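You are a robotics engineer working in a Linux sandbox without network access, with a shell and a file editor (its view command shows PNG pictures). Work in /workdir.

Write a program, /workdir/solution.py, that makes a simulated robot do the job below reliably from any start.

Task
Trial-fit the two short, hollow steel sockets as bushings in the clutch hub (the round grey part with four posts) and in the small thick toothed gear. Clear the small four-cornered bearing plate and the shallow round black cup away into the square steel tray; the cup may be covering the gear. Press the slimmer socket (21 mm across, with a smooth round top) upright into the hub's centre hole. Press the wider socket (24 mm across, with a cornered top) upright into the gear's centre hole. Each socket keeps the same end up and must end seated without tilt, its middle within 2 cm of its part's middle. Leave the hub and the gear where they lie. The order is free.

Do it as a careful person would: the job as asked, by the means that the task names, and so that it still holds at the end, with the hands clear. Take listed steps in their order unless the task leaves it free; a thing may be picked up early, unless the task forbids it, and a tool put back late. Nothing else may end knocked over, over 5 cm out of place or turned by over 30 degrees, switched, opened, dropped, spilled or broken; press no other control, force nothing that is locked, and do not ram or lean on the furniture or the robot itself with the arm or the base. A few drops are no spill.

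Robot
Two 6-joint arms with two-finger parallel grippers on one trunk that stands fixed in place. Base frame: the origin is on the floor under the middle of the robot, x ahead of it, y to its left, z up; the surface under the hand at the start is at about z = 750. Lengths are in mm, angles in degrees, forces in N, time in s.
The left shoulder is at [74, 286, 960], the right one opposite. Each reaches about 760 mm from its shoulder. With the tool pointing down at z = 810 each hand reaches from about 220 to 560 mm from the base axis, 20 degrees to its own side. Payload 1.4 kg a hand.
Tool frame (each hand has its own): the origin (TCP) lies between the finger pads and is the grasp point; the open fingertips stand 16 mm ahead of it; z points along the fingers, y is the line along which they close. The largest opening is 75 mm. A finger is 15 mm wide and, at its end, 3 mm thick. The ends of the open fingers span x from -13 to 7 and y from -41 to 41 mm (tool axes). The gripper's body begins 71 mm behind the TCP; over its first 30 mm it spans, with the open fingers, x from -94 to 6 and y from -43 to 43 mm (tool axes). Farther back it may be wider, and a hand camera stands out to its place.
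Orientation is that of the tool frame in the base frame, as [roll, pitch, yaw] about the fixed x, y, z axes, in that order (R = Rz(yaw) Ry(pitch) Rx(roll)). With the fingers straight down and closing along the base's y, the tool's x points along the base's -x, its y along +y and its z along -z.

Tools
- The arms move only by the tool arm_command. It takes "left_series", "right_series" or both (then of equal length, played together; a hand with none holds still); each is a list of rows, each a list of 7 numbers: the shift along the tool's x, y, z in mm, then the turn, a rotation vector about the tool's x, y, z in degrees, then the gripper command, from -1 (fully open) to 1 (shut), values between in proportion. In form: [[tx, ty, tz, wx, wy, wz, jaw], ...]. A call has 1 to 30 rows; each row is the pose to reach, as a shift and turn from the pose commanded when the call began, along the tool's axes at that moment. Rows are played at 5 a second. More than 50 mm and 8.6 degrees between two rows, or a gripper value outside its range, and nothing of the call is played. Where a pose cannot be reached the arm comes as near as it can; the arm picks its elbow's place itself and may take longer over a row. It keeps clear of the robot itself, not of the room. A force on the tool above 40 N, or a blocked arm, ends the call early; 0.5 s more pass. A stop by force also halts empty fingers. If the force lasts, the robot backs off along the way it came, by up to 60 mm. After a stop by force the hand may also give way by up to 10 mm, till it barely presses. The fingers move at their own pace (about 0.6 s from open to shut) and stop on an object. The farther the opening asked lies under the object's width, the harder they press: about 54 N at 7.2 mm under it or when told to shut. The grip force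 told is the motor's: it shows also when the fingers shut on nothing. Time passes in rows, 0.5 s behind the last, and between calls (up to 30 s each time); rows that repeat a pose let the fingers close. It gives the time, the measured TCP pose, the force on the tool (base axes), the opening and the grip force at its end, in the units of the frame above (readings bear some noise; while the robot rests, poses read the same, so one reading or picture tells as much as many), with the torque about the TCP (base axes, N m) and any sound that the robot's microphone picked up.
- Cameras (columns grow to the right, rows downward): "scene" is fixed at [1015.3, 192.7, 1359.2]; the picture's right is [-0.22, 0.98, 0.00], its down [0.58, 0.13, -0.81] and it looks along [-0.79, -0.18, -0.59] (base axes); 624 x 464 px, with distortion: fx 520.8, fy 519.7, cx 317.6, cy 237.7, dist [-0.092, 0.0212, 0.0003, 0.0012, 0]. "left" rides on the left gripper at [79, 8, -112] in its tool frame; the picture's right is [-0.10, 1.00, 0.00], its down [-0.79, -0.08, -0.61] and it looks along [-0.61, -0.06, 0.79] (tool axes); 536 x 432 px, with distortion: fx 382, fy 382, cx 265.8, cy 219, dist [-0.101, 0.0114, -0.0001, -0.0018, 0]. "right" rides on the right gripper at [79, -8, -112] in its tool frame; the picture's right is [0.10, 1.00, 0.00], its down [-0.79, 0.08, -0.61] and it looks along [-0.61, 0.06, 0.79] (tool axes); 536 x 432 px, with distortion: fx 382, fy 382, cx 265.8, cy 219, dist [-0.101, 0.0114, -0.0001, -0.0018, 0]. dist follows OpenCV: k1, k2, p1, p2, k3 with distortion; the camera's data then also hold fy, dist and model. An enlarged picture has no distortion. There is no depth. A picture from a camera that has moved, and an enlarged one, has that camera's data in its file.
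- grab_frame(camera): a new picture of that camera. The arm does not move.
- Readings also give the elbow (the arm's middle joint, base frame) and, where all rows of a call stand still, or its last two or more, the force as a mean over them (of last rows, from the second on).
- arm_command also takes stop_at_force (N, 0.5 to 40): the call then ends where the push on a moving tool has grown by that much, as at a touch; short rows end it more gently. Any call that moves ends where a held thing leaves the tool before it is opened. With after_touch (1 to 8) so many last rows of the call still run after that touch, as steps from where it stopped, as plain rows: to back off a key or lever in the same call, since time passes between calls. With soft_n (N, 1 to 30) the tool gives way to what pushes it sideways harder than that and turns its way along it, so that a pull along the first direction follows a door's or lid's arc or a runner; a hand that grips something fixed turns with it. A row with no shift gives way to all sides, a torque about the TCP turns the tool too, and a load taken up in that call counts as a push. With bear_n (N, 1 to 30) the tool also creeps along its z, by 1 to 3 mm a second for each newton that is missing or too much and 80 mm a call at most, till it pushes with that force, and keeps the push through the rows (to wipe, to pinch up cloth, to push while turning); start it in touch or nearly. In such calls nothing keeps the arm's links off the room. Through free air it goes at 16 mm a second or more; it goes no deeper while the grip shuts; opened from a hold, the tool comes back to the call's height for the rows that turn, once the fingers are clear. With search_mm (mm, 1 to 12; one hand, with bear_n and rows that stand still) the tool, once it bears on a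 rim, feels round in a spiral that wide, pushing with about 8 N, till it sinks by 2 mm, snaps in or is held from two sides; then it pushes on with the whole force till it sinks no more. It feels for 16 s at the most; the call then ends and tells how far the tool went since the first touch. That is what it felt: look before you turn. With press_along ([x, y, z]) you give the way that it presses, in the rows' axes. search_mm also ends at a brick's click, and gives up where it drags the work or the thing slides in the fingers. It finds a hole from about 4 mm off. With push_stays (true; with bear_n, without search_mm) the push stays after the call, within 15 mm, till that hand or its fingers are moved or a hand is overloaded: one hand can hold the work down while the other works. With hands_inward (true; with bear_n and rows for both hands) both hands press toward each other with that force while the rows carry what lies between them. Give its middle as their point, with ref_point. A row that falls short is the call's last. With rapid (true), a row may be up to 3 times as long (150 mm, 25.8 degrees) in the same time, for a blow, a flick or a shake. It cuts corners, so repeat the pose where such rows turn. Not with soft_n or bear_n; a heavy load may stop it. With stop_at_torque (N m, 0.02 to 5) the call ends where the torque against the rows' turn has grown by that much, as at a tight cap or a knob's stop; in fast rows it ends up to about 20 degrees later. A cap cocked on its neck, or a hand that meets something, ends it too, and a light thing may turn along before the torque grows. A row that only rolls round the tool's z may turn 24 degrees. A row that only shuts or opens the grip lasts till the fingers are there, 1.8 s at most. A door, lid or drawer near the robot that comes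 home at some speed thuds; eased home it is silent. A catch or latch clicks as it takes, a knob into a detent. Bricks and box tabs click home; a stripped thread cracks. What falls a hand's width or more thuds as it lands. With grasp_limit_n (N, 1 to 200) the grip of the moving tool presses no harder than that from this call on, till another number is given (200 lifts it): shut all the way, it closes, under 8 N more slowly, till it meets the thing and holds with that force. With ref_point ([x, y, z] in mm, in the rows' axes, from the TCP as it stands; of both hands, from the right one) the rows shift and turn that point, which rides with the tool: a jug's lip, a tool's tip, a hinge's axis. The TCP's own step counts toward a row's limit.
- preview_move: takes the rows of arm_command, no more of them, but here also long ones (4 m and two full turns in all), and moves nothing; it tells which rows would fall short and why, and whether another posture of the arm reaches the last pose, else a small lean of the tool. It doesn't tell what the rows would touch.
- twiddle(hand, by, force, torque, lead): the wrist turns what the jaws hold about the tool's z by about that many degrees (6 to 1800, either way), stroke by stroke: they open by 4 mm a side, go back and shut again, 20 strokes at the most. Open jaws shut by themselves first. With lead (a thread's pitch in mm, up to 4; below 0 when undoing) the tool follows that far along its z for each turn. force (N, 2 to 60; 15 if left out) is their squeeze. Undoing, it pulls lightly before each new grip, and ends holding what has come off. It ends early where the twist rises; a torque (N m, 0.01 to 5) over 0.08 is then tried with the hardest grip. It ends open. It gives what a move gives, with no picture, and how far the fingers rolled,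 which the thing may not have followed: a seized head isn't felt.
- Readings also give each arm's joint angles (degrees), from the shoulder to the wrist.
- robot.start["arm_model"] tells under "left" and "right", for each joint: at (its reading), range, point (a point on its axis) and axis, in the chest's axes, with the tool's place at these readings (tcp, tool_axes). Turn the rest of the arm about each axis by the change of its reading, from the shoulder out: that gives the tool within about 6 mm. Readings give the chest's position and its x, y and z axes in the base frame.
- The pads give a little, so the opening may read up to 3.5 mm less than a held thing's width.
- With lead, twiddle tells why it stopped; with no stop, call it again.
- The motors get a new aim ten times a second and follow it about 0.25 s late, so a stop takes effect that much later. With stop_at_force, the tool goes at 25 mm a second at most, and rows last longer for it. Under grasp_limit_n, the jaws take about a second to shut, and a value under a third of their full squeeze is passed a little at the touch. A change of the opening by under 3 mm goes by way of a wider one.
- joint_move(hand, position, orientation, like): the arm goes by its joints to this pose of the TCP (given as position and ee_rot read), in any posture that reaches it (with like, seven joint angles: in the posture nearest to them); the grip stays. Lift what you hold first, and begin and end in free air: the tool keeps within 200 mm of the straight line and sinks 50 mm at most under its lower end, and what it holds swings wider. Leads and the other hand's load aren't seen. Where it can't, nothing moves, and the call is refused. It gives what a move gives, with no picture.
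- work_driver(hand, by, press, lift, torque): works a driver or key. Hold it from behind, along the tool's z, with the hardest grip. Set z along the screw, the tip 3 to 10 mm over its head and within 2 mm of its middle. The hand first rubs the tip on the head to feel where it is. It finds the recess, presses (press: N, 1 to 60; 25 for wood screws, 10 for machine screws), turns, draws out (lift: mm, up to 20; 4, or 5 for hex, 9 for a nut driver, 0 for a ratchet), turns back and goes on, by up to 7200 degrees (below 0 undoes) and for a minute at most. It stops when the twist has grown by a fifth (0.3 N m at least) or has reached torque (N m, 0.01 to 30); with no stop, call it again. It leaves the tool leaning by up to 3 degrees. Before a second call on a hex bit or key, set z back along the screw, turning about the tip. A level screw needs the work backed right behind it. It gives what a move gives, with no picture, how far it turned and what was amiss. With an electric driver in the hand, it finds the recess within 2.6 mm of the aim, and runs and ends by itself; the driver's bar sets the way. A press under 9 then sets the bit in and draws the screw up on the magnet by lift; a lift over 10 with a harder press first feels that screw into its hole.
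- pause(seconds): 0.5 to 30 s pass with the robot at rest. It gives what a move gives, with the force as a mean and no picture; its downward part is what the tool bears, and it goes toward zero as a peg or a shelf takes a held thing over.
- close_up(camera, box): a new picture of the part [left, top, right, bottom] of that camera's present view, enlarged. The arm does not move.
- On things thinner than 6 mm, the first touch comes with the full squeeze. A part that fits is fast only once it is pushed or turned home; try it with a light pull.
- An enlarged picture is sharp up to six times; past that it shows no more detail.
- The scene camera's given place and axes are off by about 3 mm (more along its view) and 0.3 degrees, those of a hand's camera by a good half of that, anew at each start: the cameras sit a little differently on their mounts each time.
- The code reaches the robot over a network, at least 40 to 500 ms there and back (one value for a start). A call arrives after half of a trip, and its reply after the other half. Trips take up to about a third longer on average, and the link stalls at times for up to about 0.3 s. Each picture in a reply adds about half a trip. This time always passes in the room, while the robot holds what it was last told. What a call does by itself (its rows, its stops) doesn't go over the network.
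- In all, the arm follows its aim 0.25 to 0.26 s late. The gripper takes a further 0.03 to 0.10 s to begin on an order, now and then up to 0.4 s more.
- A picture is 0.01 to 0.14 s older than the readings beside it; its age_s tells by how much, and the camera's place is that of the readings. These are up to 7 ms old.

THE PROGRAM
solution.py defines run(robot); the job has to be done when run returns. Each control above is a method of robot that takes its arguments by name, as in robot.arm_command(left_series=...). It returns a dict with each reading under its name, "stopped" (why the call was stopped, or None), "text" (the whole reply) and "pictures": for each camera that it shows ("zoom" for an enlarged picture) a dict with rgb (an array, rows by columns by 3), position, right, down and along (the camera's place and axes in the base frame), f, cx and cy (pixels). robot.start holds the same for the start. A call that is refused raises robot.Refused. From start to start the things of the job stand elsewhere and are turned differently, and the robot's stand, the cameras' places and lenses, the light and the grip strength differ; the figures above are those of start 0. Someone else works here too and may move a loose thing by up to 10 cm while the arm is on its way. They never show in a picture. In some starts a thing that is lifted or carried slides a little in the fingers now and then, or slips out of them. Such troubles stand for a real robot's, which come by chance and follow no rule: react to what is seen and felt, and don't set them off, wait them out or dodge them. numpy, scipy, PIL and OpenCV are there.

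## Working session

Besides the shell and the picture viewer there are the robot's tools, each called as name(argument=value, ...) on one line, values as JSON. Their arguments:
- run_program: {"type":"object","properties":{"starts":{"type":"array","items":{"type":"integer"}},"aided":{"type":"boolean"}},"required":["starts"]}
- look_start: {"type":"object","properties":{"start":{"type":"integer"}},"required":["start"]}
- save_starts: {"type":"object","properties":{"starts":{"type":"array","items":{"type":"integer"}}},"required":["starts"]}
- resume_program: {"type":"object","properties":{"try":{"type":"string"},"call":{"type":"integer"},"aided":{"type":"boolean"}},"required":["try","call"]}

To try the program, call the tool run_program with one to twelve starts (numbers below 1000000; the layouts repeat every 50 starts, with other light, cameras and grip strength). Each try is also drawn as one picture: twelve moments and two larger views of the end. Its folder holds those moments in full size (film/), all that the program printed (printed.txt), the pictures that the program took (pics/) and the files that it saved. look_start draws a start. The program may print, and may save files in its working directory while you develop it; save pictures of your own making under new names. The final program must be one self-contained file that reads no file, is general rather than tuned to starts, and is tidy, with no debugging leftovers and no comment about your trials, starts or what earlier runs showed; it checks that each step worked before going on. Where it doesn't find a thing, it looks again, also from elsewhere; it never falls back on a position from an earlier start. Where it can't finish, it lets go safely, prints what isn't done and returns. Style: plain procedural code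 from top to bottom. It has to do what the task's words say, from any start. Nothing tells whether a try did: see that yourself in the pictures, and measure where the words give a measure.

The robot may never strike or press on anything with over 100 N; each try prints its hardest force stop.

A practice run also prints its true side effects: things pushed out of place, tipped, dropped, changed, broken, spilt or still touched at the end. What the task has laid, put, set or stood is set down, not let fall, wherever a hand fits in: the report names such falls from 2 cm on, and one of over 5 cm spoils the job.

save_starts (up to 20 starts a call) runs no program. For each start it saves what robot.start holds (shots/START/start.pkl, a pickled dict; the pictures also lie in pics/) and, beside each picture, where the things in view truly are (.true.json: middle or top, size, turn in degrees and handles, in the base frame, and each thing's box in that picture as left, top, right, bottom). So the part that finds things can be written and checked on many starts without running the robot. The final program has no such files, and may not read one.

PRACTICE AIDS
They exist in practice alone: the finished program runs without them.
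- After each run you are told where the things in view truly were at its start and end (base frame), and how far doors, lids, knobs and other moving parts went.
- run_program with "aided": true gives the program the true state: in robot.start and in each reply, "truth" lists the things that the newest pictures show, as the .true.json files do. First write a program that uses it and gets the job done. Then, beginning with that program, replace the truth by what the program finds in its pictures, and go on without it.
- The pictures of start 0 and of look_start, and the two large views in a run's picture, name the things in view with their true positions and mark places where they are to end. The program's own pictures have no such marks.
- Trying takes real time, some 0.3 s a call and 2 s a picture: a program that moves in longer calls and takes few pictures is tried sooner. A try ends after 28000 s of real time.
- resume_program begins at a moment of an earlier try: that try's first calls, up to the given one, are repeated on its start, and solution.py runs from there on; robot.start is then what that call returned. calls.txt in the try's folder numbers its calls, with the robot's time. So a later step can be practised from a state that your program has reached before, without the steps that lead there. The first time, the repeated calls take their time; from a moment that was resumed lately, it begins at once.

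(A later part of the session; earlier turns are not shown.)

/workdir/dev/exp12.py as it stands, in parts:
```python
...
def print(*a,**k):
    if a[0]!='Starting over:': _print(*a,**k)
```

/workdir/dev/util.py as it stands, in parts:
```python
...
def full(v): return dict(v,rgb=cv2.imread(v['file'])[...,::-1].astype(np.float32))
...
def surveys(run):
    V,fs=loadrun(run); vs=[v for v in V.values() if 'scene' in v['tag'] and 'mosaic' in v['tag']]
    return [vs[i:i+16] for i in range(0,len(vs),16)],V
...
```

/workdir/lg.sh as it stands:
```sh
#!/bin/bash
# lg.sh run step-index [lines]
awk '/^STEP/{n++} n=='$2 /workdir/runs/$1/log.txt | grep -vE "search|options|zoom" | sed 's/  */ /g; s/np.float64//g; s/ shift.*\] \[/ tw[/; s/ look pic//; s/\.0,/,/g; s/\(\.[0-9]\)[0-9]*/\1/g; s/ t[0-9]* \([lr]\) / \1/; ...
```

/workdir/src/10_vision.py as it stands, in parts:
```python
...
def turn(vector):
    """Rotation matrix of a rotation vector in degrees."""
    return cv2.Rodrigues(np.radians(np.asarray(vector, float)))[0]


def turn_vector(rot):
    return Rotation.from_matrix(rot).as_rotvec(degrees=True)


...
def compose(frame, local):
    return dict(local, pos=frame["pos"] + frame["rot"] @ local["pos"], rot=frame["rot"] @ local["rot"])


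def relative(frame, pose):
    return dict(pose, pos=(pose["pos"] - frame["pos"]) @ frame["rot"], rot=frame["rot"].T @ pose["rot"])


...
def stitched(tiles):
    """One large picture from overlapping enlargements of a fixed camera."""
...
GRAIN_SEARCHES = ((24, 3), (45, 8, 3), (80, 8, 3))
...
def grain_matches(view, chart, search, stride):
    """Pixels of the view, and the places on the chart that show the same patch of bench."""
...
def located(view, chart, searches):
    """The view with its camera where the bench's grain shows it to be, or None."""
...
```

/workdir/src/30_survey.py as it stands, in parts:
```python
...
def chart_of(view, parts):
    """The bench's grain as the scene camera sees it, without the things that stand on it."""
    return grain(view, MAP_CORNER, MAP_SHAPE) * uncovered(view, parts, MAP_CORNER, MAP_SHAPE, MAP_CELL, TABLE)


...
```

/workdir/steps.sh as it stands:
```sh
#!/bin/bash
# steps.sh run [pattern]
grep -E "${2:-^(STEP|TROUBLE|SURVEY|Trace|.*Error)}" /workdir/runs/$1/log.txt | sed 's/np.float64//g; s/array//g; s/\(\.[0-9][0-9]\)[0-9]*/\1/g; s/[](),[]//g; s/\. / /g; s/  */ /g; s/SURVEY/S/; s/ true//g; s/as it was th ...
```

```bash
cd /workdir && for s in 58 108 158 89 125 139; do echo == $s; ./steps.sh 038_start$s "^(STEP|TROUBLE)|drag|TRUE (plate|hub)" | sed "s/'//g; s/ 756.0//g; s/ 766.0//g; s/ 0 750 7[68]2.0//g; s/TRUE //g" | cut -c1-520; done
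```

```text
== 58
 plate 700.0 19.0 -90.0 0 750.0 762.0; hub 590.0 39.0 2.0 0 750.0 782.0;
* plate; drag 3.22 {hand: left shift: -12.9 48.3 0 doubt: 1.6}; drag 2.44 {hand: left shift: -12.9 48.3 0 doubt: 1.6}; plate 698.0 95.0 -88.0 0 750.0 762.0;
* plate; plate 698.0 94.0 -88.0 0 750.0 762.0; plate 690.0 97.0 786.0 -88.0 3 778.0 794.0; plate 698.0 94.0 804.0 -88.0 0 798.0 810.0; plate 632.0 140.0 807.0 -80.0 0 801.0 814.0; plate 563.0 193.0 807.0 -71.0 1 800.0 814.0; plate 494.0 242.0 807.0 -62.0 0 801.0 814.0; plate 496.0 242.0 769.0 -62.0 0 762.0 775.0; plate 494.0 243.0 760.0 -62.0 0 754.0; plate 496.0 243.0 760.0 -62.0 0 754.0 767.0;
== 108
 plate 700.0 19.0 -90.0 0 750.0 762.0; hub 590.0 39.0 2.0 0 750.0 782.0;
* plate; drag 2.84 {hand: right shift: -12.5 21.7 0 doubt: 0}; drag 4.56 {hand: right shift: -17.7 17.7 0 doubt: 1.6}; plate 702.0 20.0 -91.0 0 750.0 762.0; plate 703.0 21.0 -91.0 0 750.0 762.0; hub 589.0 41.0 2.0 0 750.0 782.0; plate 704.0 22.0 -94.0 0 750.0 762.0; hub 586.0 49.0 2.0 0 750.0 782.0; plate 705.0 23.0 -96.0 0 750.0 762.0; hub 582.0 56.0 3.0 0 750.0 782.0; hub 581.0 57.0 2.0 0 750.0 782.0;
* plate; drag 2.64 {hand: left shift: 0 50 0 doubt: 0}; drag 2.08 {hand: left shift: 0 50 0 doubt: 0}; plate 706.0 23.0 -95.0 0 750.0 762.0; plate 708.0 34.0 -95.0 0 750.0 762.0; plate 710.0 58.0 -93.0 0 750.0 762.0; plate 711.0 77.0 -91.0 0 750.0 762.0; plate 710.0 78.0 -92.0 0 750.0 762.0;
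* plate; drag 0.56 {hand: left shift: -43.3 25 0 doubt: 0}; drag 0.95 {hand: left shift: -43.3 25 0 doubt: 0}; plate 698.0 84.0 -93.0 0 750.0 762.0; plate 682.0 94.0 -96.0 0 750.0 762.0; plate 667.0 103.0 -97.0 0 750.0 762.0; plate 667.0 104.0 -97.0 0 750.0 762.0;
* plate; plate 670.0 104.0 -97.0 0 750.0 762.0; plate 670.0 103.0 -97.0 0 750.0 762.0; plate 670.0 104.0 -97.0 0 750.0 762.0; plate 667.0 104.0 -97.0 0 750.0 762.0; plate 644.0 110.0 -96.0 0 750.0 762.0; plate 641.0 111.0 -94.0 0 750.0 762.0; hub 572.0 57.0 7.0 0 750.0 782.0; hub 565.0 58.0 14.0 0 750.0 782.0;TROUBLE the left arm was stopped: stopped in row 7 left hand: the force on the tool passed its limit at 40 N t;TROUBLE in let_go the left arm was stopped: stopped in row 6 left hand: the force on the tool pass
== 158
 plate 700.0 19.0 -90.0 0 750.0 762.0; hub 590.0 39.0 2.0 0 750.0 782.0;
* plate; drag 3.27 {hand: left shift: -12.9 48.3 0 doubt: 1.6}; drag 2.30 {hand: left shift: -12.9 48.3 0 doubt: 1.6}; plate 702.0 17.0 -90.0 0 750.0 762.0; plate 700.0 24.0 -91.0 0 750.0 762.0; plate 697.0 42.0 -92.0 0 750.0 762.0; plate 692.0 61.0 -93.0 0 750.0 762.0;
* plate; plate 687.0 63.0 794.0 -93.0 1 787.0 801.0; plate 694.0 61.0 813.0 -93.0 1 807.0 820.0; plate 692.0 62.0 803.0 -93.0 0 797.0 809.0; plate 629.0 118.0 801.0 -84.0 0 795.0 807.0; plate 560.0 182.0 808.0 -74.0 1 801.0 814.0; plate 498.0 243.0 806.0 -65.0 1 800.0 813.0; plate 498.0 243.0 806.0 -64.0 1 800.0 813.0; plate 498.0 242.0 769.0 -65.0 1 762.0 775.0; plate 496.0 243.0 760.0 -65.0 0 754.0;
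== 89
 plate 700.0 19.0 -90.0 0 750.0 762.0; hub 481.0 23.0 26.0 0 750.0 782.0;
* plate; drag 1.78 {hand: left shift: -35.4 35.4 0 doubt: 0}; drag 2.22 {hand: left shift: -25 43.3 0 doubt: 0}; plate 701.0 19.0 -89.0 0 750.0 762.0; plate 701.0 19.0 -90.0 0 750.0 762.0; plate 701.0 19.0 -89.0 0 750.0 762.0; plate 700.0 19.0 -90.0 0 750.0 762.0; plate 704.0 17.0 -89.0 0 750.0 762.0; plate 704.0 18.0 -89.0 0 750.0 762.0; plate 699.0 37.0 -89.0 0 750.0 762.0; plate 690.0 56.0 -90.0 0 750.0 762.0; plate 689.0 57.0 -91.0 0 750.0 762.0;
* plate; drag 0.46 {hand: left shift: -43.3 25 0 doubt: 0}; drag 0.68 {hand: left shift: -48.3 12.9 0 doubt: 0}; plate 687.0 58.0 -90.0 0 750.0 762.0; plate 688.0 57.0 -90.0 0 750.0 762.0; plate 686.0 58.0 -90.0 0 750.0 762.0; plate 687.0 58.0 -90.0 0 750.0 762.0; plate 686.0 58.0 -90.0 0 750.0 762.0; plate 684.0 59.0 -91.0 0 750.0 762.0; plate 671.0 63.0 -92.0 0 750.0 762.0; plate 652.0 69.0 -93.0 0 750.0 762.0; plate 650.0 69.0 -93.0 0 750.0 762.0;
* plate; plate 645.0 71.0 791.0 -93.0 1 784.0 798.0; plate 648.0 69.0 804.0 -93.0 1 798.0 811.0; plate 593.0 114.0 809.0 -85.0 1 802.0 815.0; plate 540.0 171.0 806.0 -76.0 1 800.0 813.0; plate 483.0 221.0 806.0 -67.0 1 800.0 813.0; plate 483.0 226.0 769.0 -67.0 0 762.0 775.0; plate 483.0 226.0 768.0 -67.0 0 762.0 775.0; plate 482.0 227.0 760.0 -67.0 0 754.0; plate 484.0 227.0 761.0 -67.0 0 754.0 767.0; plate 484.0 227.0 760.0 -67.0 0 754.0;
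== 125
 plate 700.0 19.0 -90.0 0 750.0 762.0; hub 505.0 55.0 176.0 0 750.0 782.0;
* plate; drag 1.93 {hand: left shift: -48.3 12.9 0 doubt: 0}; drag 1.34 {hand: left shift: -48.3 12.9 0 doubt: 0}; plate 685.0 25.0 -92.0 0 750.0 762.0; plate 669.0 30.0 -94.0 0 750.0 762.0; plate 654.0 34.0 -95.0 0 750.0 762.0; plate 653.0 35.0 -95.0 0 750.0 762.0; plate 652.0 35.0 -95.0 0 750.0 762.0;
* plate; plate 653.0 35.0 -95.0 0 750.0 762.0; plate 652.0 35.0 -95.0 0 750.0 762.0; plate 652.0 35.0 -96.0 0 750.0 762.0; plate 651.0 33.0 -96.0 0 750.0 763.0; plate 644.0 36.0 788.0 -96.0 2 780.0 796.0; plate 651.0 33.0 806.0 -96.0 0 799.0 812.0; plate 589.0 101.0 809.0 -82.0 1 803.0 816.0; plate 527.0 181.0 807.0 -66.0 1 800.0 813.0; plate 465.0 252.0 807.0 -51.0 1 801.0 814.0; plate 465.0 257.0 768.0 -51.0 1 762.0 774.0; plate 464.0 256.0 760.0 -51.0 0 754.0; plate 465.0 256.0 760.0 -51.0 0 754.0;
== 139
 plate 700.0 19.0 -90.0 0 750.0 762.0; hub 481.0 23.0 26.0 0 750.0 782.0;
* plate; drag 1.80 {hand: left shift: -50 0 0 doubt: 0}; drag 2.42 {hand: left shift: -43.3 25 0 doubt: 1.6};
* plate; drag 1.70 {hand: left shift: -35.4 35.4 0 doubt: 0}; drag 1.61 {hand: left shift: -25 43.3 0 doubt: 0}; plate 699.0 20.0 -91.0 0 750.0 762.0; plate 695.0 22.0 -93.0 0 750.0 762.0; plate 693.0 23.0 -93.0 0 750.0 762.0; plate 694.0 23.0 -93.0 0 750.0 762.0; plate 687.0 31.0 -95.0 0 750.0 762.0; plate 676.0 55.0 -96.0 0 750.0 762.0; plate 666.0 72.0 -97.0 0 750.0 762.0; plate 662.0 75.0 -99.0 0 750.0 762.0;
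* plate; plate 663.0 76.0 -98.0 0 750.0 762.0; plate 656.0 78.0 789.0 -98.0 2 781.0 796.0; plate 663.0 76.0 806.0 -98.0 0 800.0 812.0; plate 602.0 122.0 808.0 -90.0 1 801.0 814.0; plate 542.0 172.0 807.0 -81.0 1 801.0 814.0; plate 480.0 224.0 804.0 -73.0 0 798.0 811.0; plate 482.0 225.0 768.0 -72.0 0 762.0 774.0; plate 481.0 225.0 760.0 -72.0 0 754.0; plate 482.0 225.0 760.0 -72.0 0 754.0 767.0;
```

```bash
cd /workdir && ./lg.sh 038_start108 1 70 | tail -52 | cut -c1-100; echo; ./lg.sh 038_start108 4 70| cut -c1-100
```

```text
 30 r 78 tool [679.4 0.4 811.6] [131.7 0.4 -46.8] tw[ 2.9 0.5 -0.4]
 #43 r19 [693.1 -3.7 780.7] F [3.7 1.7 1.2] gap 0.0 
 #44 r18 [693.3 -1.4 784.4] F [7.9 3.6 -1.7] gap 0.0 
 #45 r18 [692.3 -4.6 781.8] F [-3.4 -0.2 -0.6] gap 0.0 
 31 r 70 tool [674.4 -3.2 790.2] [131.7 -0.3 -44.6] tw[ 2.8 0.3 -0.5]
 #47 r18 [696.5 -0.8 792.6] F [0.9 0.9 -1.2] gap 0.0 
 #48 r18 [693.8 -5 784.4] F [0.6 -0.3 0.2] gap 0.0 
 #49 r18 [694.2 -2.9 784.6] F [-7.2 -3.4 0.1] gap 0.0 
 32 r 68 tool [675.8 -3.7 793.5] [131.7 0.2 -45.1] tw[ 2.9 0.5 -0.3]
 #51 r18 [697.9 0.4 801.5] F [2.9 1.4 -0.2] gap 0.0 
 #52 r19 [689.9 -3.2 776.0] F [-4.6 -1.9 0.8] gap 0.0 
 #53 r19 [694.9 -3.3 785.4] F [4.1 2 -2.5] gap 0.0 
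 33 r 76 tool [675.6 -3.9 793.8] [131.5 -0. -44.6] tw[ 2.7 0.5 -0.3]
 sighted plate [694.1 19.7 750. ] [-0.2 -0. 0. ] [0. 0.] 0.8 yaw 45.4 0
 #56 r19 [694 -1.7 777.8] F [-3.8 -1.8 1.1] gap 0.0 
 #57 r18 [693.9 -3.1 769.1] F [4.2 1.5 -0.1] gap 0.0 
 #58 r18 [695 -0.8 784.4] F [-6.9 -2.4 0.2] gap 0.0 
 35 r 73 tool [678.2 -1.6 793.4] [131.9 0.4 -45.9] tw[ 2.8 0.6 -0.4]
 #60 r18 [693.9 -0.2 772.7] F [-2.1 -0.8 1.0] gap 0.0 
 #61 r18 [695.1 -0.3 780.2] F [4.5 3.1 -1.2] gap 0.0 
 #62 r18 [689.4 -3.1 761.9] F [-9.9 -3.8 1.4] gap 0.0 
 TRUE plate [702 20 756.0] -91.0 0 [750 762.0]
 36 r 44 tool [672.8 -3.9 771.3] [131.8 -0.3 -44.2] tw[ 2.8 0.5 -0.3]
 #64 r19 [701.8 3.4 797.2] F [-1.8 -0.9 0.6] gap 0.0 
 #65 r19 [687.2 -4.4 756.2] F [4.1 3.5 -0.2] gap 0.0 
 TRUE plate [703 21 756.0] -91.0 0 [750 762.0]
 #66 r20 [691.3 -1.6 771.6] F [0.4 0.5 -2.0] gap 0.0 
 37 r 49 tool [674.5 -2.3 780.5] [131.8 -0.3 -44.5] tw[ 2.7 0.4 -0.3]
 #68 r18 [694.8 -0.9 776.4] F [-8.3 -3.7 0.4] gap 0.0 
 #69 r18 [694.9 -0.5 780.1] F [-0.6 -0.5 0.6] gap 0.0 
 #70 r18 [692.6 -1.3 773.8] F [-3.5 -1.8 0.9] gap 0.0 
 38 r 46 tool [674.9 -2.5 783.1] [131.6 -0.1 -44.7] tw[ 2.8 0.5 -0.4]
 #72 r18 [694.6 -1 774.6] F [-1 -0.8 0.2] gap 0.0 
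 #73 r18 [693.9 -1 780.0] F [-0.9 0 -0.9] gap 0.0 
 #74 r18 [693.6 -0.7 771.3] F [4.5 2.8 0.2] gap 0.0 
 39 r 55 tool [675.6 -2.1 780.4] [131.7 -0.2 -44.7] tw[ 2.8 0.5 -0.4]
 #76 r23 [683.9 -6.3 752.3] F [0.4 0 4.6] gap 0.0 
 40 r 39 tool [669.2 -5.4 762.6] [131.4 -0.8 -42.2] tw[ 3. 0.6 -0.5]
 #78 r25 [679.3 0.4 753.2] F [0.5 -2.4 3.2] gap 0.0 
 TRUE hub [589 41 766.0] 2.0 0 [750 782.0]
 41 r None tool [664.6 1.3 763.5] [131.5 -1.6 -42. ] tw[ 3. 0.6 -0.5]
 #80 r23 [674.9 10.7 754.4] F [0.7 -2.8 3.5] gap 0.0 
 TRUE plate [704 22 756.0] -94.0 0 [750 762.0]
 TRUE hub [586 49 766.0] 2.0 0 [750 782.0]
 42 r 31 tool [660.8 7.7 763.7] [131.3 -2.2 -41.9] tw[ 2.9 0.8 -0.2]
 #82 r23 [668.2 21.6 755.7] F [1.1 -2.4 3.2] gap 0.0 
 TRUE plate [705 23 756.0] -96.0 0 [750 762.0]
 TRUE hub [582 56 766.0] 3.0 0 [750 782.0]
 43 r 31 tool [654.5 18.5 765.3] [132.1 -2.3 -41.6] tw[ 2.9 0.6 -0.2]
 #84 r20 [666.9 20.6 761.1] F [4.8 2.5 -0.7] gap 0.0 
 TRUE hub [581 57 766.0] 2.0 0 [750 782.0]
 #85 r25 [663.9 18.5 827.3] F [3.2 1.9 -2.6] gap 0.0 

STEP plate
 plan plate 1.7 ['left' (-18.0) 42]
 #203 l20 [327.1 219.1 1015.5] F [2.1 -0.3 1.5] gap 75.0 
 128 l 70 tool [ 322.3 236.8 1034.9] [-17.5 0.3 2. ] tw[-0.7 4.3 1.6]
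 #205 l20 [657.9 88.6 813.0] F [-11.7 4.5 1.4] gap 75.0 
 129 l None tool [653.1 106.3 832.4] [-17.8 -40.7 -0.3] tw[-0.7 4.3 1.6]
 plan plate 1.2 ['left' (-18.0) 36]
 #207 l1 [661.4 89 821.7] F [-14.1 4.7 0.7] gap 75.0 
 130 l None tool [656.6 106.7 841.1] [-18.2 -36.4 0.2] tw[-0.7 4.3 1.6]
 #209 l11 [662.7 88.6 792.4] F [0.1 -0.2 2.8] gap 46.0 
 #210 l8 [666.3 88.1 791.5] F [0 -0.5 3.9] gap 46.0 
 TRUE plate [670 104 756.0] -97.0 0 [750 762.0]
 #211 l8 [666.7 88.7 791.0] F [-7.5 2.5 4.0] gap 46.0 
 TRUE plate [670 103 756.0] -97.0 0 [750 762.0]
 131 l None tool [661.9 106.4 810.4] [-17.9 -37.5 0.4] tw[-0.7 4.3 1.6]
 #213 l8 [666.1 87.3 790.3] F [1.9 -0.3 5.5] gap 46.0 
 #214 l8 [665.8 87.8 789.8] F [-3.9 1 6.2] gap 46.0 
 #215 l8 [665.4 86.8 789.8] F [7 -2.8 6.9] gap 46.0 
 132 l None tool [660.6 104.5 809.2] [-18.1 -37.6 0. ] tw[-0.7 4.3 1.6]
 #217 l8 [665.3 86.1 789.2] F [6 -1.4 7.2] gap 46.0 
 #218 l8 [665 88.7 788.7] F [6.7 -2.1 6.9] gap 46.0 
 TRUE plate [670 104 756.0] -97.0 0 [750 762.0]
 #219 l7 [660.7 87.1 787.8] F [-3.7 1.6 7.4] gap 46.0 
 TRUE plate [667 104 756.0] -97.0 0 [750 762.0]
 133 l None tool [655.9 104.8 807.2] [-18.3 -36.4 0.1] tw[-0.7 4.3 1.6]
 #221 l7 [661 89.4 787.6] F [-4.9 1.5 8.0] gap 46.0 
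 #222 l7 [661.4 86.8 787.3] F [5.5 -1.2 9.7] gap 46.0 
 #223 l7 [662 89.7 786.6] F [3.7 -2.8 10.0] gap 46.0 
 134 l None tool [657.2 107.4 806. ] [-18. -36.5 0.3] tw[-0.7 4.3 1.6]
 #225 l7 [661.6 88.1 786.6] F [4.4 -1.8 11.1] gap 46.0 
 #226 l7 [662 89.3 786.4] F [5.2 -2.5 12.1] gap 46.0 
 #227 l7 [660.7 87.4 785.6] F [-2.2 1.5 12.0] gap 46.1 
 135 l None tool [655.9 105.1 805. ] [-18.1 -36.2 0.1] tw[-0.7 4.3 1.6]
 sighted plate [659.8 114.3 778.2] [-1.3 9.9 28.2] [3.3 4.9] 0.6 yaw 35.9 0
 #230 l13 [642.2 92.5 788.4] F [-7.5 3.1 5.3] gap 46.0 
 TRUE plate [644 110 756.0] -96.0 0 [750 762.0]
 #231 l17 [626.9 96.4 792.8] F [-7.9 2.9 0.6] gap 46.0 
 TRUE plate [641 111 756.0] -94.0 0 [750 762.0]
 TRUE hub [572 57 766.0] 7.0 0 [750 782.0]
 #232 l20 [627 97.7 800.4] F [8 -1.9 -1.5] gap 46.0 STOP the force on the tool passed its limit at 4
 TRUE hub [565 58 766.0] 14.0 0 [750 782.0]
TROUBLE the left arm was stopped: stopped in row 7 (left hand): the force on the tool passed its lim
 #233 l19 [609.6 103.2 802.2] F [-3.9 1.1 0.1] gap 45.9 STOP the force on the tool passed its limit 
TROUBLE in let_go the left arm was stopped: stopped in row 6 (left hand): the force on the tool pass
 #234 l19 [606.4 104.2 823.1] F [-22.1 7.3 -4.6] gap 46.0 
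 #235 l30 [252.9 504.1 1004.5] F [1.7 1.5 1.1] gap 75.0 
 #236 l6 [133.4 571.6 1006.4] F [1.8 5.1 2.1] gap 75.0 
```

```bash
cd /workdir && sed -n '/^# -.*grain/,$p' src/10_vision.py; cat dev/base.py dev/util.py; grep "look pic" runs/038_start108/log.txt | awk '{print $3,$4,$5,$(NF-6),$(NF-5),$(NF-4),$(NF-3),$(NF-2),$(NF-1),$NF}' | awk '$1>90 && $1<131'
```

```text
# ---------------------------------------------------------------- locating a camera by the bench's grain

MAP_CORNER = np.array([-50.0, -850.0])
MAP_CELL = 0.75
MAP_SHAPE = np.array([1400, 2260])
GRAIN_SEARCHES = ((24, 3), (45, 8, 3), (80, 8, 3))


def grain(view, corner, shape):
    """The fine mottling of the bench top, freed of shading."""
    grey, seen = top_view(view, blur(view["rgb"].mean(2), 0.6), corner, shape, MAP_CELL, TABLE)
    weight = seen.astype(np.float32)
    fine, coarse = (blur(np.log(grey + 12) * weight, s) / (blur(weight, s) + 1e-6) for s in (1.2, 5.3))
    return np.tanh((fine - coarse) / 0.05) * weight


def peak_offset(before, peak, after):
    return 0.5 * (after - before) / np.maximum(2 * peak - before - after, 1e-6)


def grain_matches(view, chart, search, stride):
    """Pixels of the view, and the places on the chart that show the same patch of bench."""
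    half = 18
    middle = on_level(view, [[view["c"][0], 100]], TABLE)[0, :2]
    span = min(1.2 * (view["pos"][2] - TABLE) + 80, 280)
    low, high = (np.clip((middle + s - MAP_CORNER) / MAP_CELL, search, MAP_SHAPE - search).astype(int)
                 for s in (-span, span))
    found = []
    if (high - low).min() > 2 * half:
        seen = grain(view, MAP_CORNER + low * MAP_CELL, high - low)
        for i in range(half, seen.shape[0] - half, stride):
            for j in range(half, seen.shape[1] - half, stride):
                patch = seen[i - half:i + half + 1, j - half:j + half + 1]
                if np.count_nonzero(patch) < 0.99 * patch.size:
                    continue
                row, col, wide = low[0] + i, low[1] + j, half + search
                fit = cv2.matchTemplate(chart[row - wide:row + wide + 1, col - wide:col + wide + 1], patch,
                                        cv2.TM_CCOEFF_NORMED)
                _, best, _, (q, p) = cv2.minMaxLoc(fit)
                if best > 0.5 and 0 < min(p, q) and max(p, q) < 2 * search:
                    found.append([row, col, row - search + p + peak_offset(*fit[p - 1:p + 2, q]),
                                  col - search + q + peak_offset(*fit[p, q - 1:q + 2])])
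    places = MAP_CORNER + np.reshape(found, (-1, 2, 2)) * MAP_CELL
    places = np.concatenate([places, np.full((len(places), 2, 1), TABLE)], -1)
    return places[:, 0], places[:, 1]


def located(view, chart, searches):
    """The view with its camera where the bench's grain shows it to be, or None."""
    change = np.zeros(6)
    for search in searches:
        guess = nudged(view, change)
        expected, places = grain_matches(guess, chart, search, 26 if search > 10 else 16)
        if len(places) < 12:
            return None
        if search > 10:
            keep = cv2.findHomography(expected[:, :2], places[:, :2], cv2.RANSAC, 2.0)[1].ravel() > 0
            expected, places = expected[keep], places[keep]
        pixels = project(guess, expected)

        def misfit(x):
            return np.r_[(project(nudged(view, x), places) - pixels).ravel(), x / 50]

        change = least_squares(misfit, change, loss="soft_l1", f_scale=0.5).x
        change = least_squares(misfit, change, loss="cauchy", f_scale=0.25).x
    agreeing = (norm(misfit(change)[:-6].reshape(-1, 2)) < 0.8).sum()
    return dict(nudged(view, change), agreeing=agreeing) if agreeing >= 30 and norm(change[3:]) < 14 else None


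# ---------------------------------------------------------------- the parts' edges

def ring(radius, z, middle=(0, 0)):
    """Rows of [point, tangent] along a level circle."""
    a = np.linspace(0, 2 * np.pi, int(np.clip(6 * radius, 24, 150)), endpoint=False)
    return np.c_[middle[0] + radius * np.cos(a), middle[1] + radius * np.sin(a), 0 * a + z, -np.sin(a), np.cos(a), 0 * a]


def line(start, end, count):
    return np.c_[np.linspace(start, end, count), np.tile(unit(np.subtract(end, start).astype(float)), (count, 1))]


def spun(edges, rot):
    return np.c_[edges[:, :3] @ rot.T, edges[:, 3:] @ rot.T]


def all_round(edges, times):
    return np.vstack([spun(edges, turn([0, 0, 360 * k / times])) for k in range(times)])


SOCKETS = ("wide", "slim")
SOCKET_RADIUS, SOCKET_HEIGHT, SOCKET_FLOOR = 9.2, 28.0, 12.5
SOCKET_FOOT = np.vstack([ring(9.2, 0.7), ring(9.2, 9.5), all_round(line([6.2, 0.6, 0.1], [0.6, 6.2, 0.1], 10), 4)])
FLATS = {"slim": 18.0, "wide": 21.0}
EDGES = {
    "hub": np.vstack([ring(12.6, 18), ring(37.2, 21), ring(51.3, 5.5), ring(55.6, 5.5)]),
    "posts": np.vstack([ring(12.5, 18), ring(37.2, 20.8),
                        all_round(np.vstack([ring(r, 31.8, middle=(25.6, 0)) for r in (3.1, 4.9)]), 4)]),
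    "cup": np.vstack([ring(27.9, 13.5), ring(24.5, 13.5), ring(11, 7.5), ring(6, 7.5)]),
    "upturned cup": np.vstack([ring(24.9, 15.1), ring(27.9, 11.9)]),
    "gear": np.vstack([ring(26.2, 14.5), ring(21.7, 13.9), ring(12.9, 13.9), ring(8.7, 13.9)]),
    "plate": np.vstack([ring(9.6, 11), ring(13.4, 11), ring(15.6, 11),
                        all_round(np.vstack([line([26.2, -17, 5], [26.2, 17, 5], 30),
                                             ring(5.9, 5, middle=(17.5, 17.5)),
                                             ring(3.3, 5, middle=(17.5, 17.5))]), 4)]),
    "upturned plate": all_round(np.vstack([line([26.5, -17, 12.2], [26.5, 17, 12.2], 30), ring(3.2, 12.2, middle=(18, 18)),
                                           ring(8.5, 12.2, middle=(18, 18))[:13]]), 4),
    "tray": all_round(line([84, -68, 39], [84, 68, 39], 70), 4),
    "stool": ring(55, 167),
    "slim": np.vstack([SOCKET_FOOT, ring(9.25, 26.8),
                       all_round(np.vstack([line([-3.4, 7.05, 28], [3.4, 7.05, 28], 10),
                                            line([8.1, 0, 16], [8.1, 0, 26], 5)]), 6)]),
    "wide": np.vstack([SOCKET_FOOT,
                       all_round(np.vstack([line([-2.8, 8.55, 28], [2.8, 8.55, 28], 7),
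                                            line([9.15, -0.7, SOCKET_FLOOR], [9.15, 0.7, SOCKET_FLOOR], 3),
                                            line([-3.55, 8.5, 13], [-3.55, 8.5, 26], 9),
                                            line([3.55, 8.5, 13], [3.55, 8.5, 26], 9)]), 6)]),
}
YAWS = {"plate": range(0, 90, 4), "upturned plate": range(0, 90, 4), "tray": range(0, 90, 2), "posts": range(0, 90, 3),
        "slim": range(0, 60, 6), "wide": range(0, 60, 6)}


def resting(kind, spot, yaw, tilt, roll=0):
    """A socket that rests on this spot with its top tipped by tilt towards yaw."""
    rot = turn([0, tilt, 0]) @ turn([0, 0, roll])
    middle = (FLATS[kind] if 45 < abs(tilt) < 135 else SOCKET_HEIGHT) / 2 * UP
    return dict(standing(kind, spot, yaw), tilt=tilt, body={"pos": middle - SOCKET_HEIGHT / 2 * rot[:, 2], "rot": rot})


def postures(kind, spot):
    """The ways in which a socket can rest on this spot: upright, on its side and on its head."""
    return [[resting(kind, spot, yaw, 0) for yaw in YAWS[kind]],
            [resting(kind, spot, yaw, tilt, roll) for yaw in range(0, 360, 8) for tilt in (80, 90) for roll in (30, 90, 150)],
            [resting(kind, spot, yaw, 180) for yaw in range(0, 180, 6)]]


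def tilt_of(part):
    return part.get("tilt", 0)


def is_lying(part):
    return 45 < tilt_of(part) < 135


def body_of(part):
    """The part's own frame, with z from its foot to its top."""
    return compose(part, part["body"]) if tilt_of(part) else part


def middle_of(part):
    return placed(body_of(part), EDGES[part["kind"]][:, 2].max() / 2 * UP)


def socket_edges(socket, eye):
    """The edges of a socket that show from that direction: those it does not hide itself, and its flanks.

    On its side it also shows streaks of light along its length."""
    kind = socket["kind"]
    edges, slant = EDGES[kind], max(norm(eye[:2]), 1e-3)
    points, way = edges[:, :3], eye / slant
    z, ahead = points[:, 2], points[:, :2] @ way[:2]
    within = np.sqrt((ahead ** 2 + SOCKET_RADIUS ** 2 - norm(points[:, :2]) ** 2).clip(0)) - ahead
    out = points + within[:, None] * way
    shown = (within < 0.2 + (z == SOCKET_HEIGHT) * (kind == "wide")) & (ahead > 1.5)
    shown |= (z >= SOCKET_FLOOR) & (out[:, 2] > SOCKET_HEIGHT + (kind == "slim") * (z < 26.5)) & (eye[2] > 0.12)
    shown |= (z < 1) & (eye[2] < -0.12)
    if kind == "wide":
        shown |= (abs(wrap(bearing(out.T), 60)) < 5) & (np.minimum(z, out[:, 2]) > SOCKET_FLOOR)
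    shown &= (0.618 * np.arange(len(edges)) % 1) ** 2 < 1 - (edges[:, 3:] @ eye) ** 2
    flank = line([SOCKET_RADIUS, 0, 2], [SOCKET_RADIUS, 0, 25], int(2 + 24 * slant))
    sides = (-90, 90) + (-45, -15, 15, 45) * is_lying(socket)
    return np.vstack([edges[shown]] + [spun(flank, turn([0, 0, bearing(eye) + side])) for side in sides])


def outline(view, part):
    """Points and tangents of those edges of the part that the camera can see."""
    body = body_of(part)
    if part["kind"] in SOCKETS:
        edges = socket_edges(part, unit(view["pos"] - middle_of(part)) @ body["rot"])
        edges = edges[edges[:, 2] > part.get("sunk", 0)]
    else:
        edges = part["edges"] if "edges" in part else EDGES[part["kind"]]
    return placed(body, edges[:, :3]), edges[:, 3:] @ body["rot"].T


def edge_field(rgb, sigma):
    """Edge directions as doubled-angle vectors, and their squared strength, over all three colours."""
    field = np.zeros(rgb.shape, np.float32)
    for colour in range(3):
        logs = blur(np.log(rgb[..., colour] + 12), sigma)
        gx, gy = (cv2.Scharr(logs, -1, k, 1 - k, scale=1 / 32 / np.sqrt(3)) for k in (1, 0))
        field += cv2.merge([gx * gx - gy * gy, 2 * gx * gy, gx * gx + gy * gy])
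    return field


def candidates(view, kind, low, high, count, foot=TABLE):
    """The places between the corners low and high where the picture's edges best match the part's."""
    cell = 1.5 if kind in ("tray", "stool") else 0.7
    edges = EDGES[kind]
    half = int(norm(edges[:, :2]).max() / cell) + 3
    corner = np.asarray(low[:2]) - half * cell
    shape = ((np.asarray(high[:2]) - low[:2]) / cell).astype(int) + 2 * half + 1
    pixels_per_cell = cell * view["f"][0] / norm(view["pos"] - np.r_[corner + shape * cell / 2, foot])
    image = blur(view["rgb"], 0.4 * pixels_per_cell)
    fields = {}
    for z in np.unique(edges[:, 2]):
        rgb, seen = top_view(view, image, corner, shape, cell, foot + z)
        field = edge_field(rgb, 0.5)
        fields[z] = [blur(field[..., k] * seen / (field[..., 2] + 0.04 ** 2), 0.7) for k in (0, 1)]
    best, best_yaw = np.full(shape, -1, np.float32), np.zeros(shape, np.float32)
    for yaw in YAWS.get(kind, [0.0]):
        spin = turn([0, 0, yaw]).T
        cells = np.round(edges[:, :3] @ spin / cell).astype(int) + half
        tx, ty, _ = (edges[:, 3:6] @ spin).T
        match = 0
        for z, field in fields.items():
            for layer, weight in zip(field, (tx * tx - ty * ty, -2 * tx * ty)):
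                kernel = np.zeros((2 * half + 1, 2 * half + 1), np.float32)
                np.add.at(kernel, (cells[:, 0], cells[:, 1]), weight * (edges[:, 2] == z) / len(edges))
                match = match + cv2.filter2D(layer, -1, kernel)
        best_yaw[match > best] = yaw
        best = np.maximum(best, match)
    inner = np.s_[half:-half, half:-half]
    return [standing(kind, [low[0] + i * cell, low[1] + j * cell, foot], best_yaw[inner][i, j])
            for match, (i, j) in peaks(best[inner], count, max(3, half // 5)) if match > 0.1]


def overlaid(view, guesses):
    """Each guess at a part's attitude, shifted on its level to where its outline best meets the picture's edges."""
    kind, middle, half, span = guesses[0]["kind"], middle_of(guesses[0]), 32, 20
    cell = 0.6 if kind in SOCKETS else 1.05
    step = cell * view["f"][0] / norm(middle - view["pos"])
    view = cropped(view, middle, 60 * cell)
    centre = project(view, middle)
    pixels = centre + step * (np.dstack(np.indices([2 * (half + span) + 1] * 2)[::-1]) - half - span)
    field = edge_field(sample(blur(view["rgb"], 0.4 * step), pixels), 0.5)
    field = blur(field[..., :2] * in_picture(view, pixels)[..., None] / (field[..., 2:] + 0.03 ** 2), 0.7)
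    windows = np.lib.stride_tricks.sliding_window_view(field, [2 * span + 1] * 2, (0, 1))
    found = []
    for guess in guesses:
        points, tangents = outline(view, guess)
        pixels = project(view, points)
        tx, ty = unit(project(view, points + 0.1 * tangents) - pixels).T
        columns, rows = (np.round((pixels - centre) / step).astype(int).clip(-half, half) + half).T
        match = np.tensordot(np.float32([ty * ty - tx * tx, -2 * tx * ty]).T, windows[rows, columns], 2)
        _, best, _, place = cv2.minMaxLoc(match / len(points))
        shift = on_level(view, centre + step * np.subtract(place, span), middle[2])[0] - middle
        found.append(dict(shifted(guess, shift), score=best))
    return found


def edge_profiles(view, part, offsets):
    """For each visible model point: its pixel, its normal, and the edge strength across it."""
    if "field" not in view:
        view["field"] = edge_field(view["rgb"], 0.9)
    points, tangents = outline(view, part)
    pixels = project(view, points)
    normals = unit(project(view, points + 0.1 * tangents) - pixels) @ [[0, 1], [-1, 0]]
    keep = in_picture(view, pixels)
    if "hidden" in view:
        keep &= sample(view["hidden"], pixels[None])[0] == 0
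    field = sample(view["field"], pixels[:, None] + normals[:, None] * offsets[:, None])
    nx, ny = normals.T[..., None]
    across = field[..., 0] * (nx * nx - ny * ny) + field[..., 1] * 2 * nx * ny
    return points[keep], pixels[keep], normals[keep], across[keep], field[keep, :, 2], keep.mean()


def fitted(views, part, freedom=None):
    """The part moved onto the pictures' edges, with a score from 0 to 1 for how well they agree.

    freedom tells how far each of the six coordinates may be expected to change."""
    if freedom is None:
        freedom = [5, 5, 0, 0, 0, 5 * (part["kind"] in YAWS)]
    x = np.zeros(6)
    for reach in (1.6, 1.0, 0.6):
        now = nudged(part, x * freedom)
        terms = []
        for view in views:
            scale = view["f"][0] / norm(part["pos"] - view["pos"])
            offsets = np.linspace(-1, 1, 17) * max(reach * scale, 2.0)
            points, pixels, normals, across, power, _ = edge_profiles(view, now, offsets)
            strength = across / np.sqrt(power + 1e-6)
            rows, k = np.arange(len(points)), strength[:, 1:-1].argmax(1) + 1
            peak = strength[rows, k].clip(0)
            fine = peak_offset(strength[rows, k - 1], peak, strength[rows, k + 1]).clip(-1, 1)
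            targets = pixels + normals * (offsets[k] + fine * (offsets[1] - offsets[0]))[:, None]
            terms.append((view, (points - now["pos"]) @ now["rot"], targets,
                          normals * (peak / (peak + 0.02) / scale)[:, None]))

        def misfit(x):
            moved = nudged(part, x * freedom)
            return np.concatenate([0.3 * x] + [
                ((project(view, moved["pos"] + local @ moved["rot"].T) - targets) * weights).sum(1)
                for view, local, targets, weights in terms])

        x = least_squares(misfit, x, loss="soft_l1", f_scale=0.1).x
    part = nudged(part, x * freedom)
    scores = []
    for view in views:
        scale = view["f"][0] / norm(part["pos"] - view["pos"])
        _, _, _, across, power, shown = edge_profiles(view, part, np.linspace(-1, 1, 5) * max(0.3 * scale, 0.7))
        scores.append((across / (power + 0.02 ** 2)).max(1).mean() if shown > 0.3 else 0.0)
    return dict(part, score=float(np.mean(scores)))
import os,sys
os.chdir('/workdir'); sys.path.insert(0,'/workdir')
import glob as _g
for _f in sorted(_g.glob('src/*.py'))+['dev/util.py']: exec(compile(open(_f).read(),_f,'exec'))
import pickle,json,time,sys,glob,os
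from mont import mont
np.set_printoptions(precision=2,suppress=True,linewidth=200)
NAMES={'clutch lifter plate':'plate','steel soaking tray':'tray','socket21':'slim','socket24':'wide','clutch hub':'hub','oil spinner cup':'cup','primary drive gear':'gear','low round stool':'stool'}
def truth(tr):
    T={}
    for t in tr:
        n=t['name']
        if n=='socket': n+=str(int(t['size'][0]))
        if n in NAMES: T[NAMES[n]]=t
    return T
def loadpic(f):
    f=f.replace('.png',''); p=json.load(open(f+'.json')); p['rgb']=cv2.imread(f+'.png')[...,::-1]; return view_of(p)
def draw(view,part,size=400,text='',pts=True):
    P,_=outline(view,part); px=project(view,P); c=(px.max(0)+px.min(0))/2; h=(px.max(0)-px.min(0)).max()*0.7+5
    s=size/2/h; M=np.array([[s,0,size/2-c[0]*s],[0,s,size/2-c[1]*s]])
    im=cv2.warpAffine(view['rgb'],M,(size,size),flags=cv2.INTER_CUBIC)
    im=np.ascontiguousarray((255*(im.clip(0,255)/255)**0.7).astype(np.uint8)[...,::-1])
    if pts:
        for p in (px-c)*s+size/2: cv2.circle(im,tuple(np.round(p*8).astype(int)),6,(0,255,0),-1,cv2.LINE_AA,3)
    cv2.putText(im,text,(3,14),0,0.45,(0,255,255),1)
    return im
def loadrun(run):
    run=f'/workdir/runs/{run}'; fs=[f for f in sorted(glob.glob(run+'/pics/*.png'),key=lambda f:int(os.path.basename(f).split('_')[0])) if not os.path.basename(f).startswith('000')]
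    f=open(run+'/views.pkl','rb'); V={}
    while 1:
        try: v=pickle.load(f)
        except EOFError: break
        v['file']=fs[v['pic']-1]; V[v['pic']]=v
    return V,fs
def full(v): return dict(v,rgb=cv2.imread(v['file'])[...,::-1].astype(np.float32))
def loadcalls(run):
    f=open(f'/workdir/runs/{run}'+'/calls.pkl','rb'); C=[]
    while 1:
        try: C.append(pickle.load(f))
        except EOFError: return C
def calibrate(kind,fn,p0,scenes,free=[3,3,0,0,0,5],rounds=3,step=0.1):
    """scenes: list of (views, part). coordinate search on mean edge strength."""
    p=np.array(p0,float)
    def val(p):
        t=0
        for views,part in scenes:
            for v in views:
                _,_,_,ac,pw,_=edge_profiles(v,dict(part,edges=fn(p)),np.zeros(1)); t+=(ac/(pw+0.05**2)).mean()
        return t/sum(len(v) for v,_ in scenes)
    for r in range(rounds):
        scenes[:]=[(v,fitted(v,dict(q,edges=fn(p)),free)) for v,q in scenes]
        for i in range(len(p)):
            c=[p+np.eye(len(p))[i]*d*step for d in range(-8,9)]; p=max(c,key=val)
        print(p,round(val(p),3),np.array([q['score'] for _,q in scenes]))
    return p
def log(*a): pass
def fakejob(v):
    job={'parts':v['parts'],'reading':{}}
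    for h in v['tools']:
        job[h]={'shift':np.zeros(3),'twist':np.eye(3)}
        if v['held'][h]: job[h]['held']=v['held'][h]
        job['reading'].update({h+'_position':v['tools'][h]['pos'],h+'_ee_rot':Rotation.from_matrix(v['tools'][h]['rot']).as_euler('xyz',degrees=True),h+'_finger_gap':v['gaps'][h]})
    return job
def crop(v,p,r,size=230):
    im=cv2.imread(v['file']); c=project(v,np.array(p,float)); s=size/2/(r*v['f'][0]/norm(np.array(p)-v['pos']))
    return (255*(cv2.warpAffine(im,np.array([[s,0,size/2-c[0]*s],[0,s,size/2-c[1]*s]]),(size,size),flags=cv2.INTER_CUBIC)/255)**0.7).astype(np.uint8)
def surveys(run):
    V,fs=loadrun(run); vs=[v for v in V.values() if 'scene' in v['tag'] and 'mosaic' in v['tag']]
    return [vs[i:i+16] for i in range(0,len(vs),16)],V
def true_in_scene(v,name):
    P=v['parts']; TR=v['truth']; N=[n for n in('hub','tray','gear','cup','plate') if n in P and n in TR]
    M=cv2.estimateAffinePartial2D(np.array([TR[n]['centre'][:2] for n in N]),np.array([P[n]['pos'][:2] for n in N]),method=cv2.RANSAC,ransacReprojThreshold=4)[0]
    return np.r_[M@np.r_[TR[name]['centre'][:2],1],TR[name]['centre'][2]]
def latest_runs(pat='02[1-9]'):
    R={}
    for r in sorted(glob.glob(f'/workdir/runs/{pat}_*')): R[int(r.split('start')[1])]=os.path.basename(r)
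    return [R[k] for k in sorted(R)]
96 l 415 shift [-4.2 7.4 -0.7] [-3.6 4.5 1.7]
97 l 119 [ -7.3 5. -22.4] [-5.4 -3.2 1.9]
98 l 101 [ -5. -0.1 -28.1] [-5.9 -3.2 1.2]
99 l 55 -2.4 -1.6 -25. ] [-5.8 -2.8 1.1]
100 l 52 -1.6 -0.1 -26.7] [-5.9 -2.8 1. ]
102 l 45 [ -1.5 0.7 -25.7] [-5.8 -2.9 1.1]
103 l 36 -0.5 1. -21.5] [-5.4 -2.9 1. ]
104 l 49 0.5 -2.5 -22. ] [-5.4 -2.8 1.1]
105 l 54 0.8 -2.9 -21.6] [-5.5 -2.7 1. ]
106 l 57 [ 1.5 -3.2 -21.3] [-5.4 -2.6 0.9]
128 l 70 shift [-4.8 17.7 19.4] [-0.7 4.3 1.6]
129 l None shift [-4.8 17.7 19.4] [-0.7 4.3 1.6]
130 l None shift [-4.8 17.7 19.4] [-0.7 4.3 1.6]
```

```bash
cd /workdir && cat > /tmp/b.py <<'E'
exec(open('/workdir/dev/base.py').read())
S,V=surveys('038_start108')
large=stitched([full(v) for v in S[3]])
v=V[128]; chart=chart_of(large,v['parts'])
print([s[0]['pic'] for s in S])
# reconstruct the guess: shift [1.5,-3.2,-21.3], twist [-5.4,-2.6,.9]
tool=v['tools']['left']; cam=relative(tool,full(v))
read={'pos':tool['pos']-[-4.8,17.7,19.4],'rot':tool['rot']@turn([-.7,4.3,1.6]).T}
for sh,tw in (([1.5,-3.2,-21.3],[-5.4,-2.6,.9]),([0,0,0],[0,0,0]),([-4.8,17.7,19.4],[-.7,4.3,1.6])):
  for ss in GRAIN_SEARCHES+((24,3,3),(24,8,3)):
    t=time.time(); g=compose({'pos':read['pos']+sh,'rot':read['rot']@turn(tw)},cam)
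    r=located(g,chart,ss)
    if r:
        tl=compose(r,relative(cam,{'pos':np.zeros(3),'rot':np.eye(3)}))
        print(ss,r['agreeing'],tl['pos']-read['pos'],turn_vector(read['rot'].T@tl['rot']),len(grain_matches(r,chart,3,16)[0]),round(time.time()-t,2))
    else: print(ss,None,round(time.time()-t,2))
cv2.imwrite('v/a.png',np.hstack([cv2.imread(V[k]['file']) for k in(96,128,129)]))
E
python /tmp/b.py; cat runs/0[23]*/log.txt | grep "look pic" | awk '{n++; if($5=="None")m++; else if ($5<45) l++} END{print n,m,l}'; for f in runs/0[23]*/log.txt; do c=$(grep "look pic" $f | grep -c None); if [ $c -gt 0 ]; then echo -n "$(basename $(dirname $f)):$c "; fi; done
```

```text
[6, 45, 76, 108, 138]
(24, 3) None 0.38
(45, 8, 3) 220 [-4.35  9.   -0.69] [-3.52  4.47  1.94] 454 1.04
(80, 8, 3) 410 [-3.83  8.2  -0.91] [-3.62  4.58  1.89] 455 1.12
(24, 3, 3) None 0.35
(24, 8, 3) None 0.39
(24, 3) None 0.34
(45, 8, 3) 409 [-3.83  8.21 -0.91] [-3.62  4.58  1.89] 455 1.07
(80, 8, 3) 411 [-3.83  8.2  -0.91] [-3.62  4.58  1.89] 455 1.61
(24, 3, 3) None 0.53
(24, 8, 3) None 0.61
(24, 3) 407 [-3.84  8.24 -0.92] [-3.62  4.57  1.89] 455 0.92
(45, 8, 3) 411 [-3.83  8.2  -0.91] [-3.62  4.58  1.89] 455 1.43
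(80, 8, 3) 411 [-3.83  8.2  -0.91] [-3.62  4.58  1.89] 455 1.43
(24, 3, 3) 410 [-3.83  8.21 -0.91] [-3.62  4.58  1.89] 455 1.05
(24, 8, 3) 410 [-3.83  8.21 -0.91] [-3.62  4.58  1.89] 455 1.08
7077 187 235
021_start2:2 021_start8:12 022_start14:1 022_start4:2 024_start1:1 024_start2:3 024_start4:4 026_start0:2 026_start1:1 026_start14:1 026_start23:1 026_start4:1 026_start5:2 026_start8:1 027_start14:1 027_start27:1 028_start11:2 028_start15:1 028_start16:3 028_start17:1 028_start18:2 028_start19:1 028_start20:1 028_start22:1 028_start24:5 028_start6:2 028_start7:3 028_start9:2 029_start11:1 029_start16:1 029_start18:1 029_start19:3 029_start22:1 029_start24:1 029_start26:1 029_start29:1 030_start0:3 030_start22:1 030_start29:4 030_start32:6 030_start33:2 030_start34:3 030_start36:2 030_start37:3 030_start38:3 032_start17:2 032_start29:1 033_start1:1 033_start13:1 033_start16:2 033_start26:2 033_start39:1 033_start4:1 033_start9:1 034_start11:2 034_start14:2 034_start2:5 034_start21:2 034_start28:1 034_start3:2 034_start7:1 035_start18:1 035_start2:1 035_start21:1 035_start28:1 035_start3:2 036_start25:8 036_start3:2 036_start39:1 036_start8:9 037_start108:1 037_start25:4 037_start39:2 037_start53:2 037_start75:2 037_start8:3 037_start89:2 038_start108:8 038_start125:3 038_start139:4 038_start158:1 038_start58:1 038_start89:4 
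```

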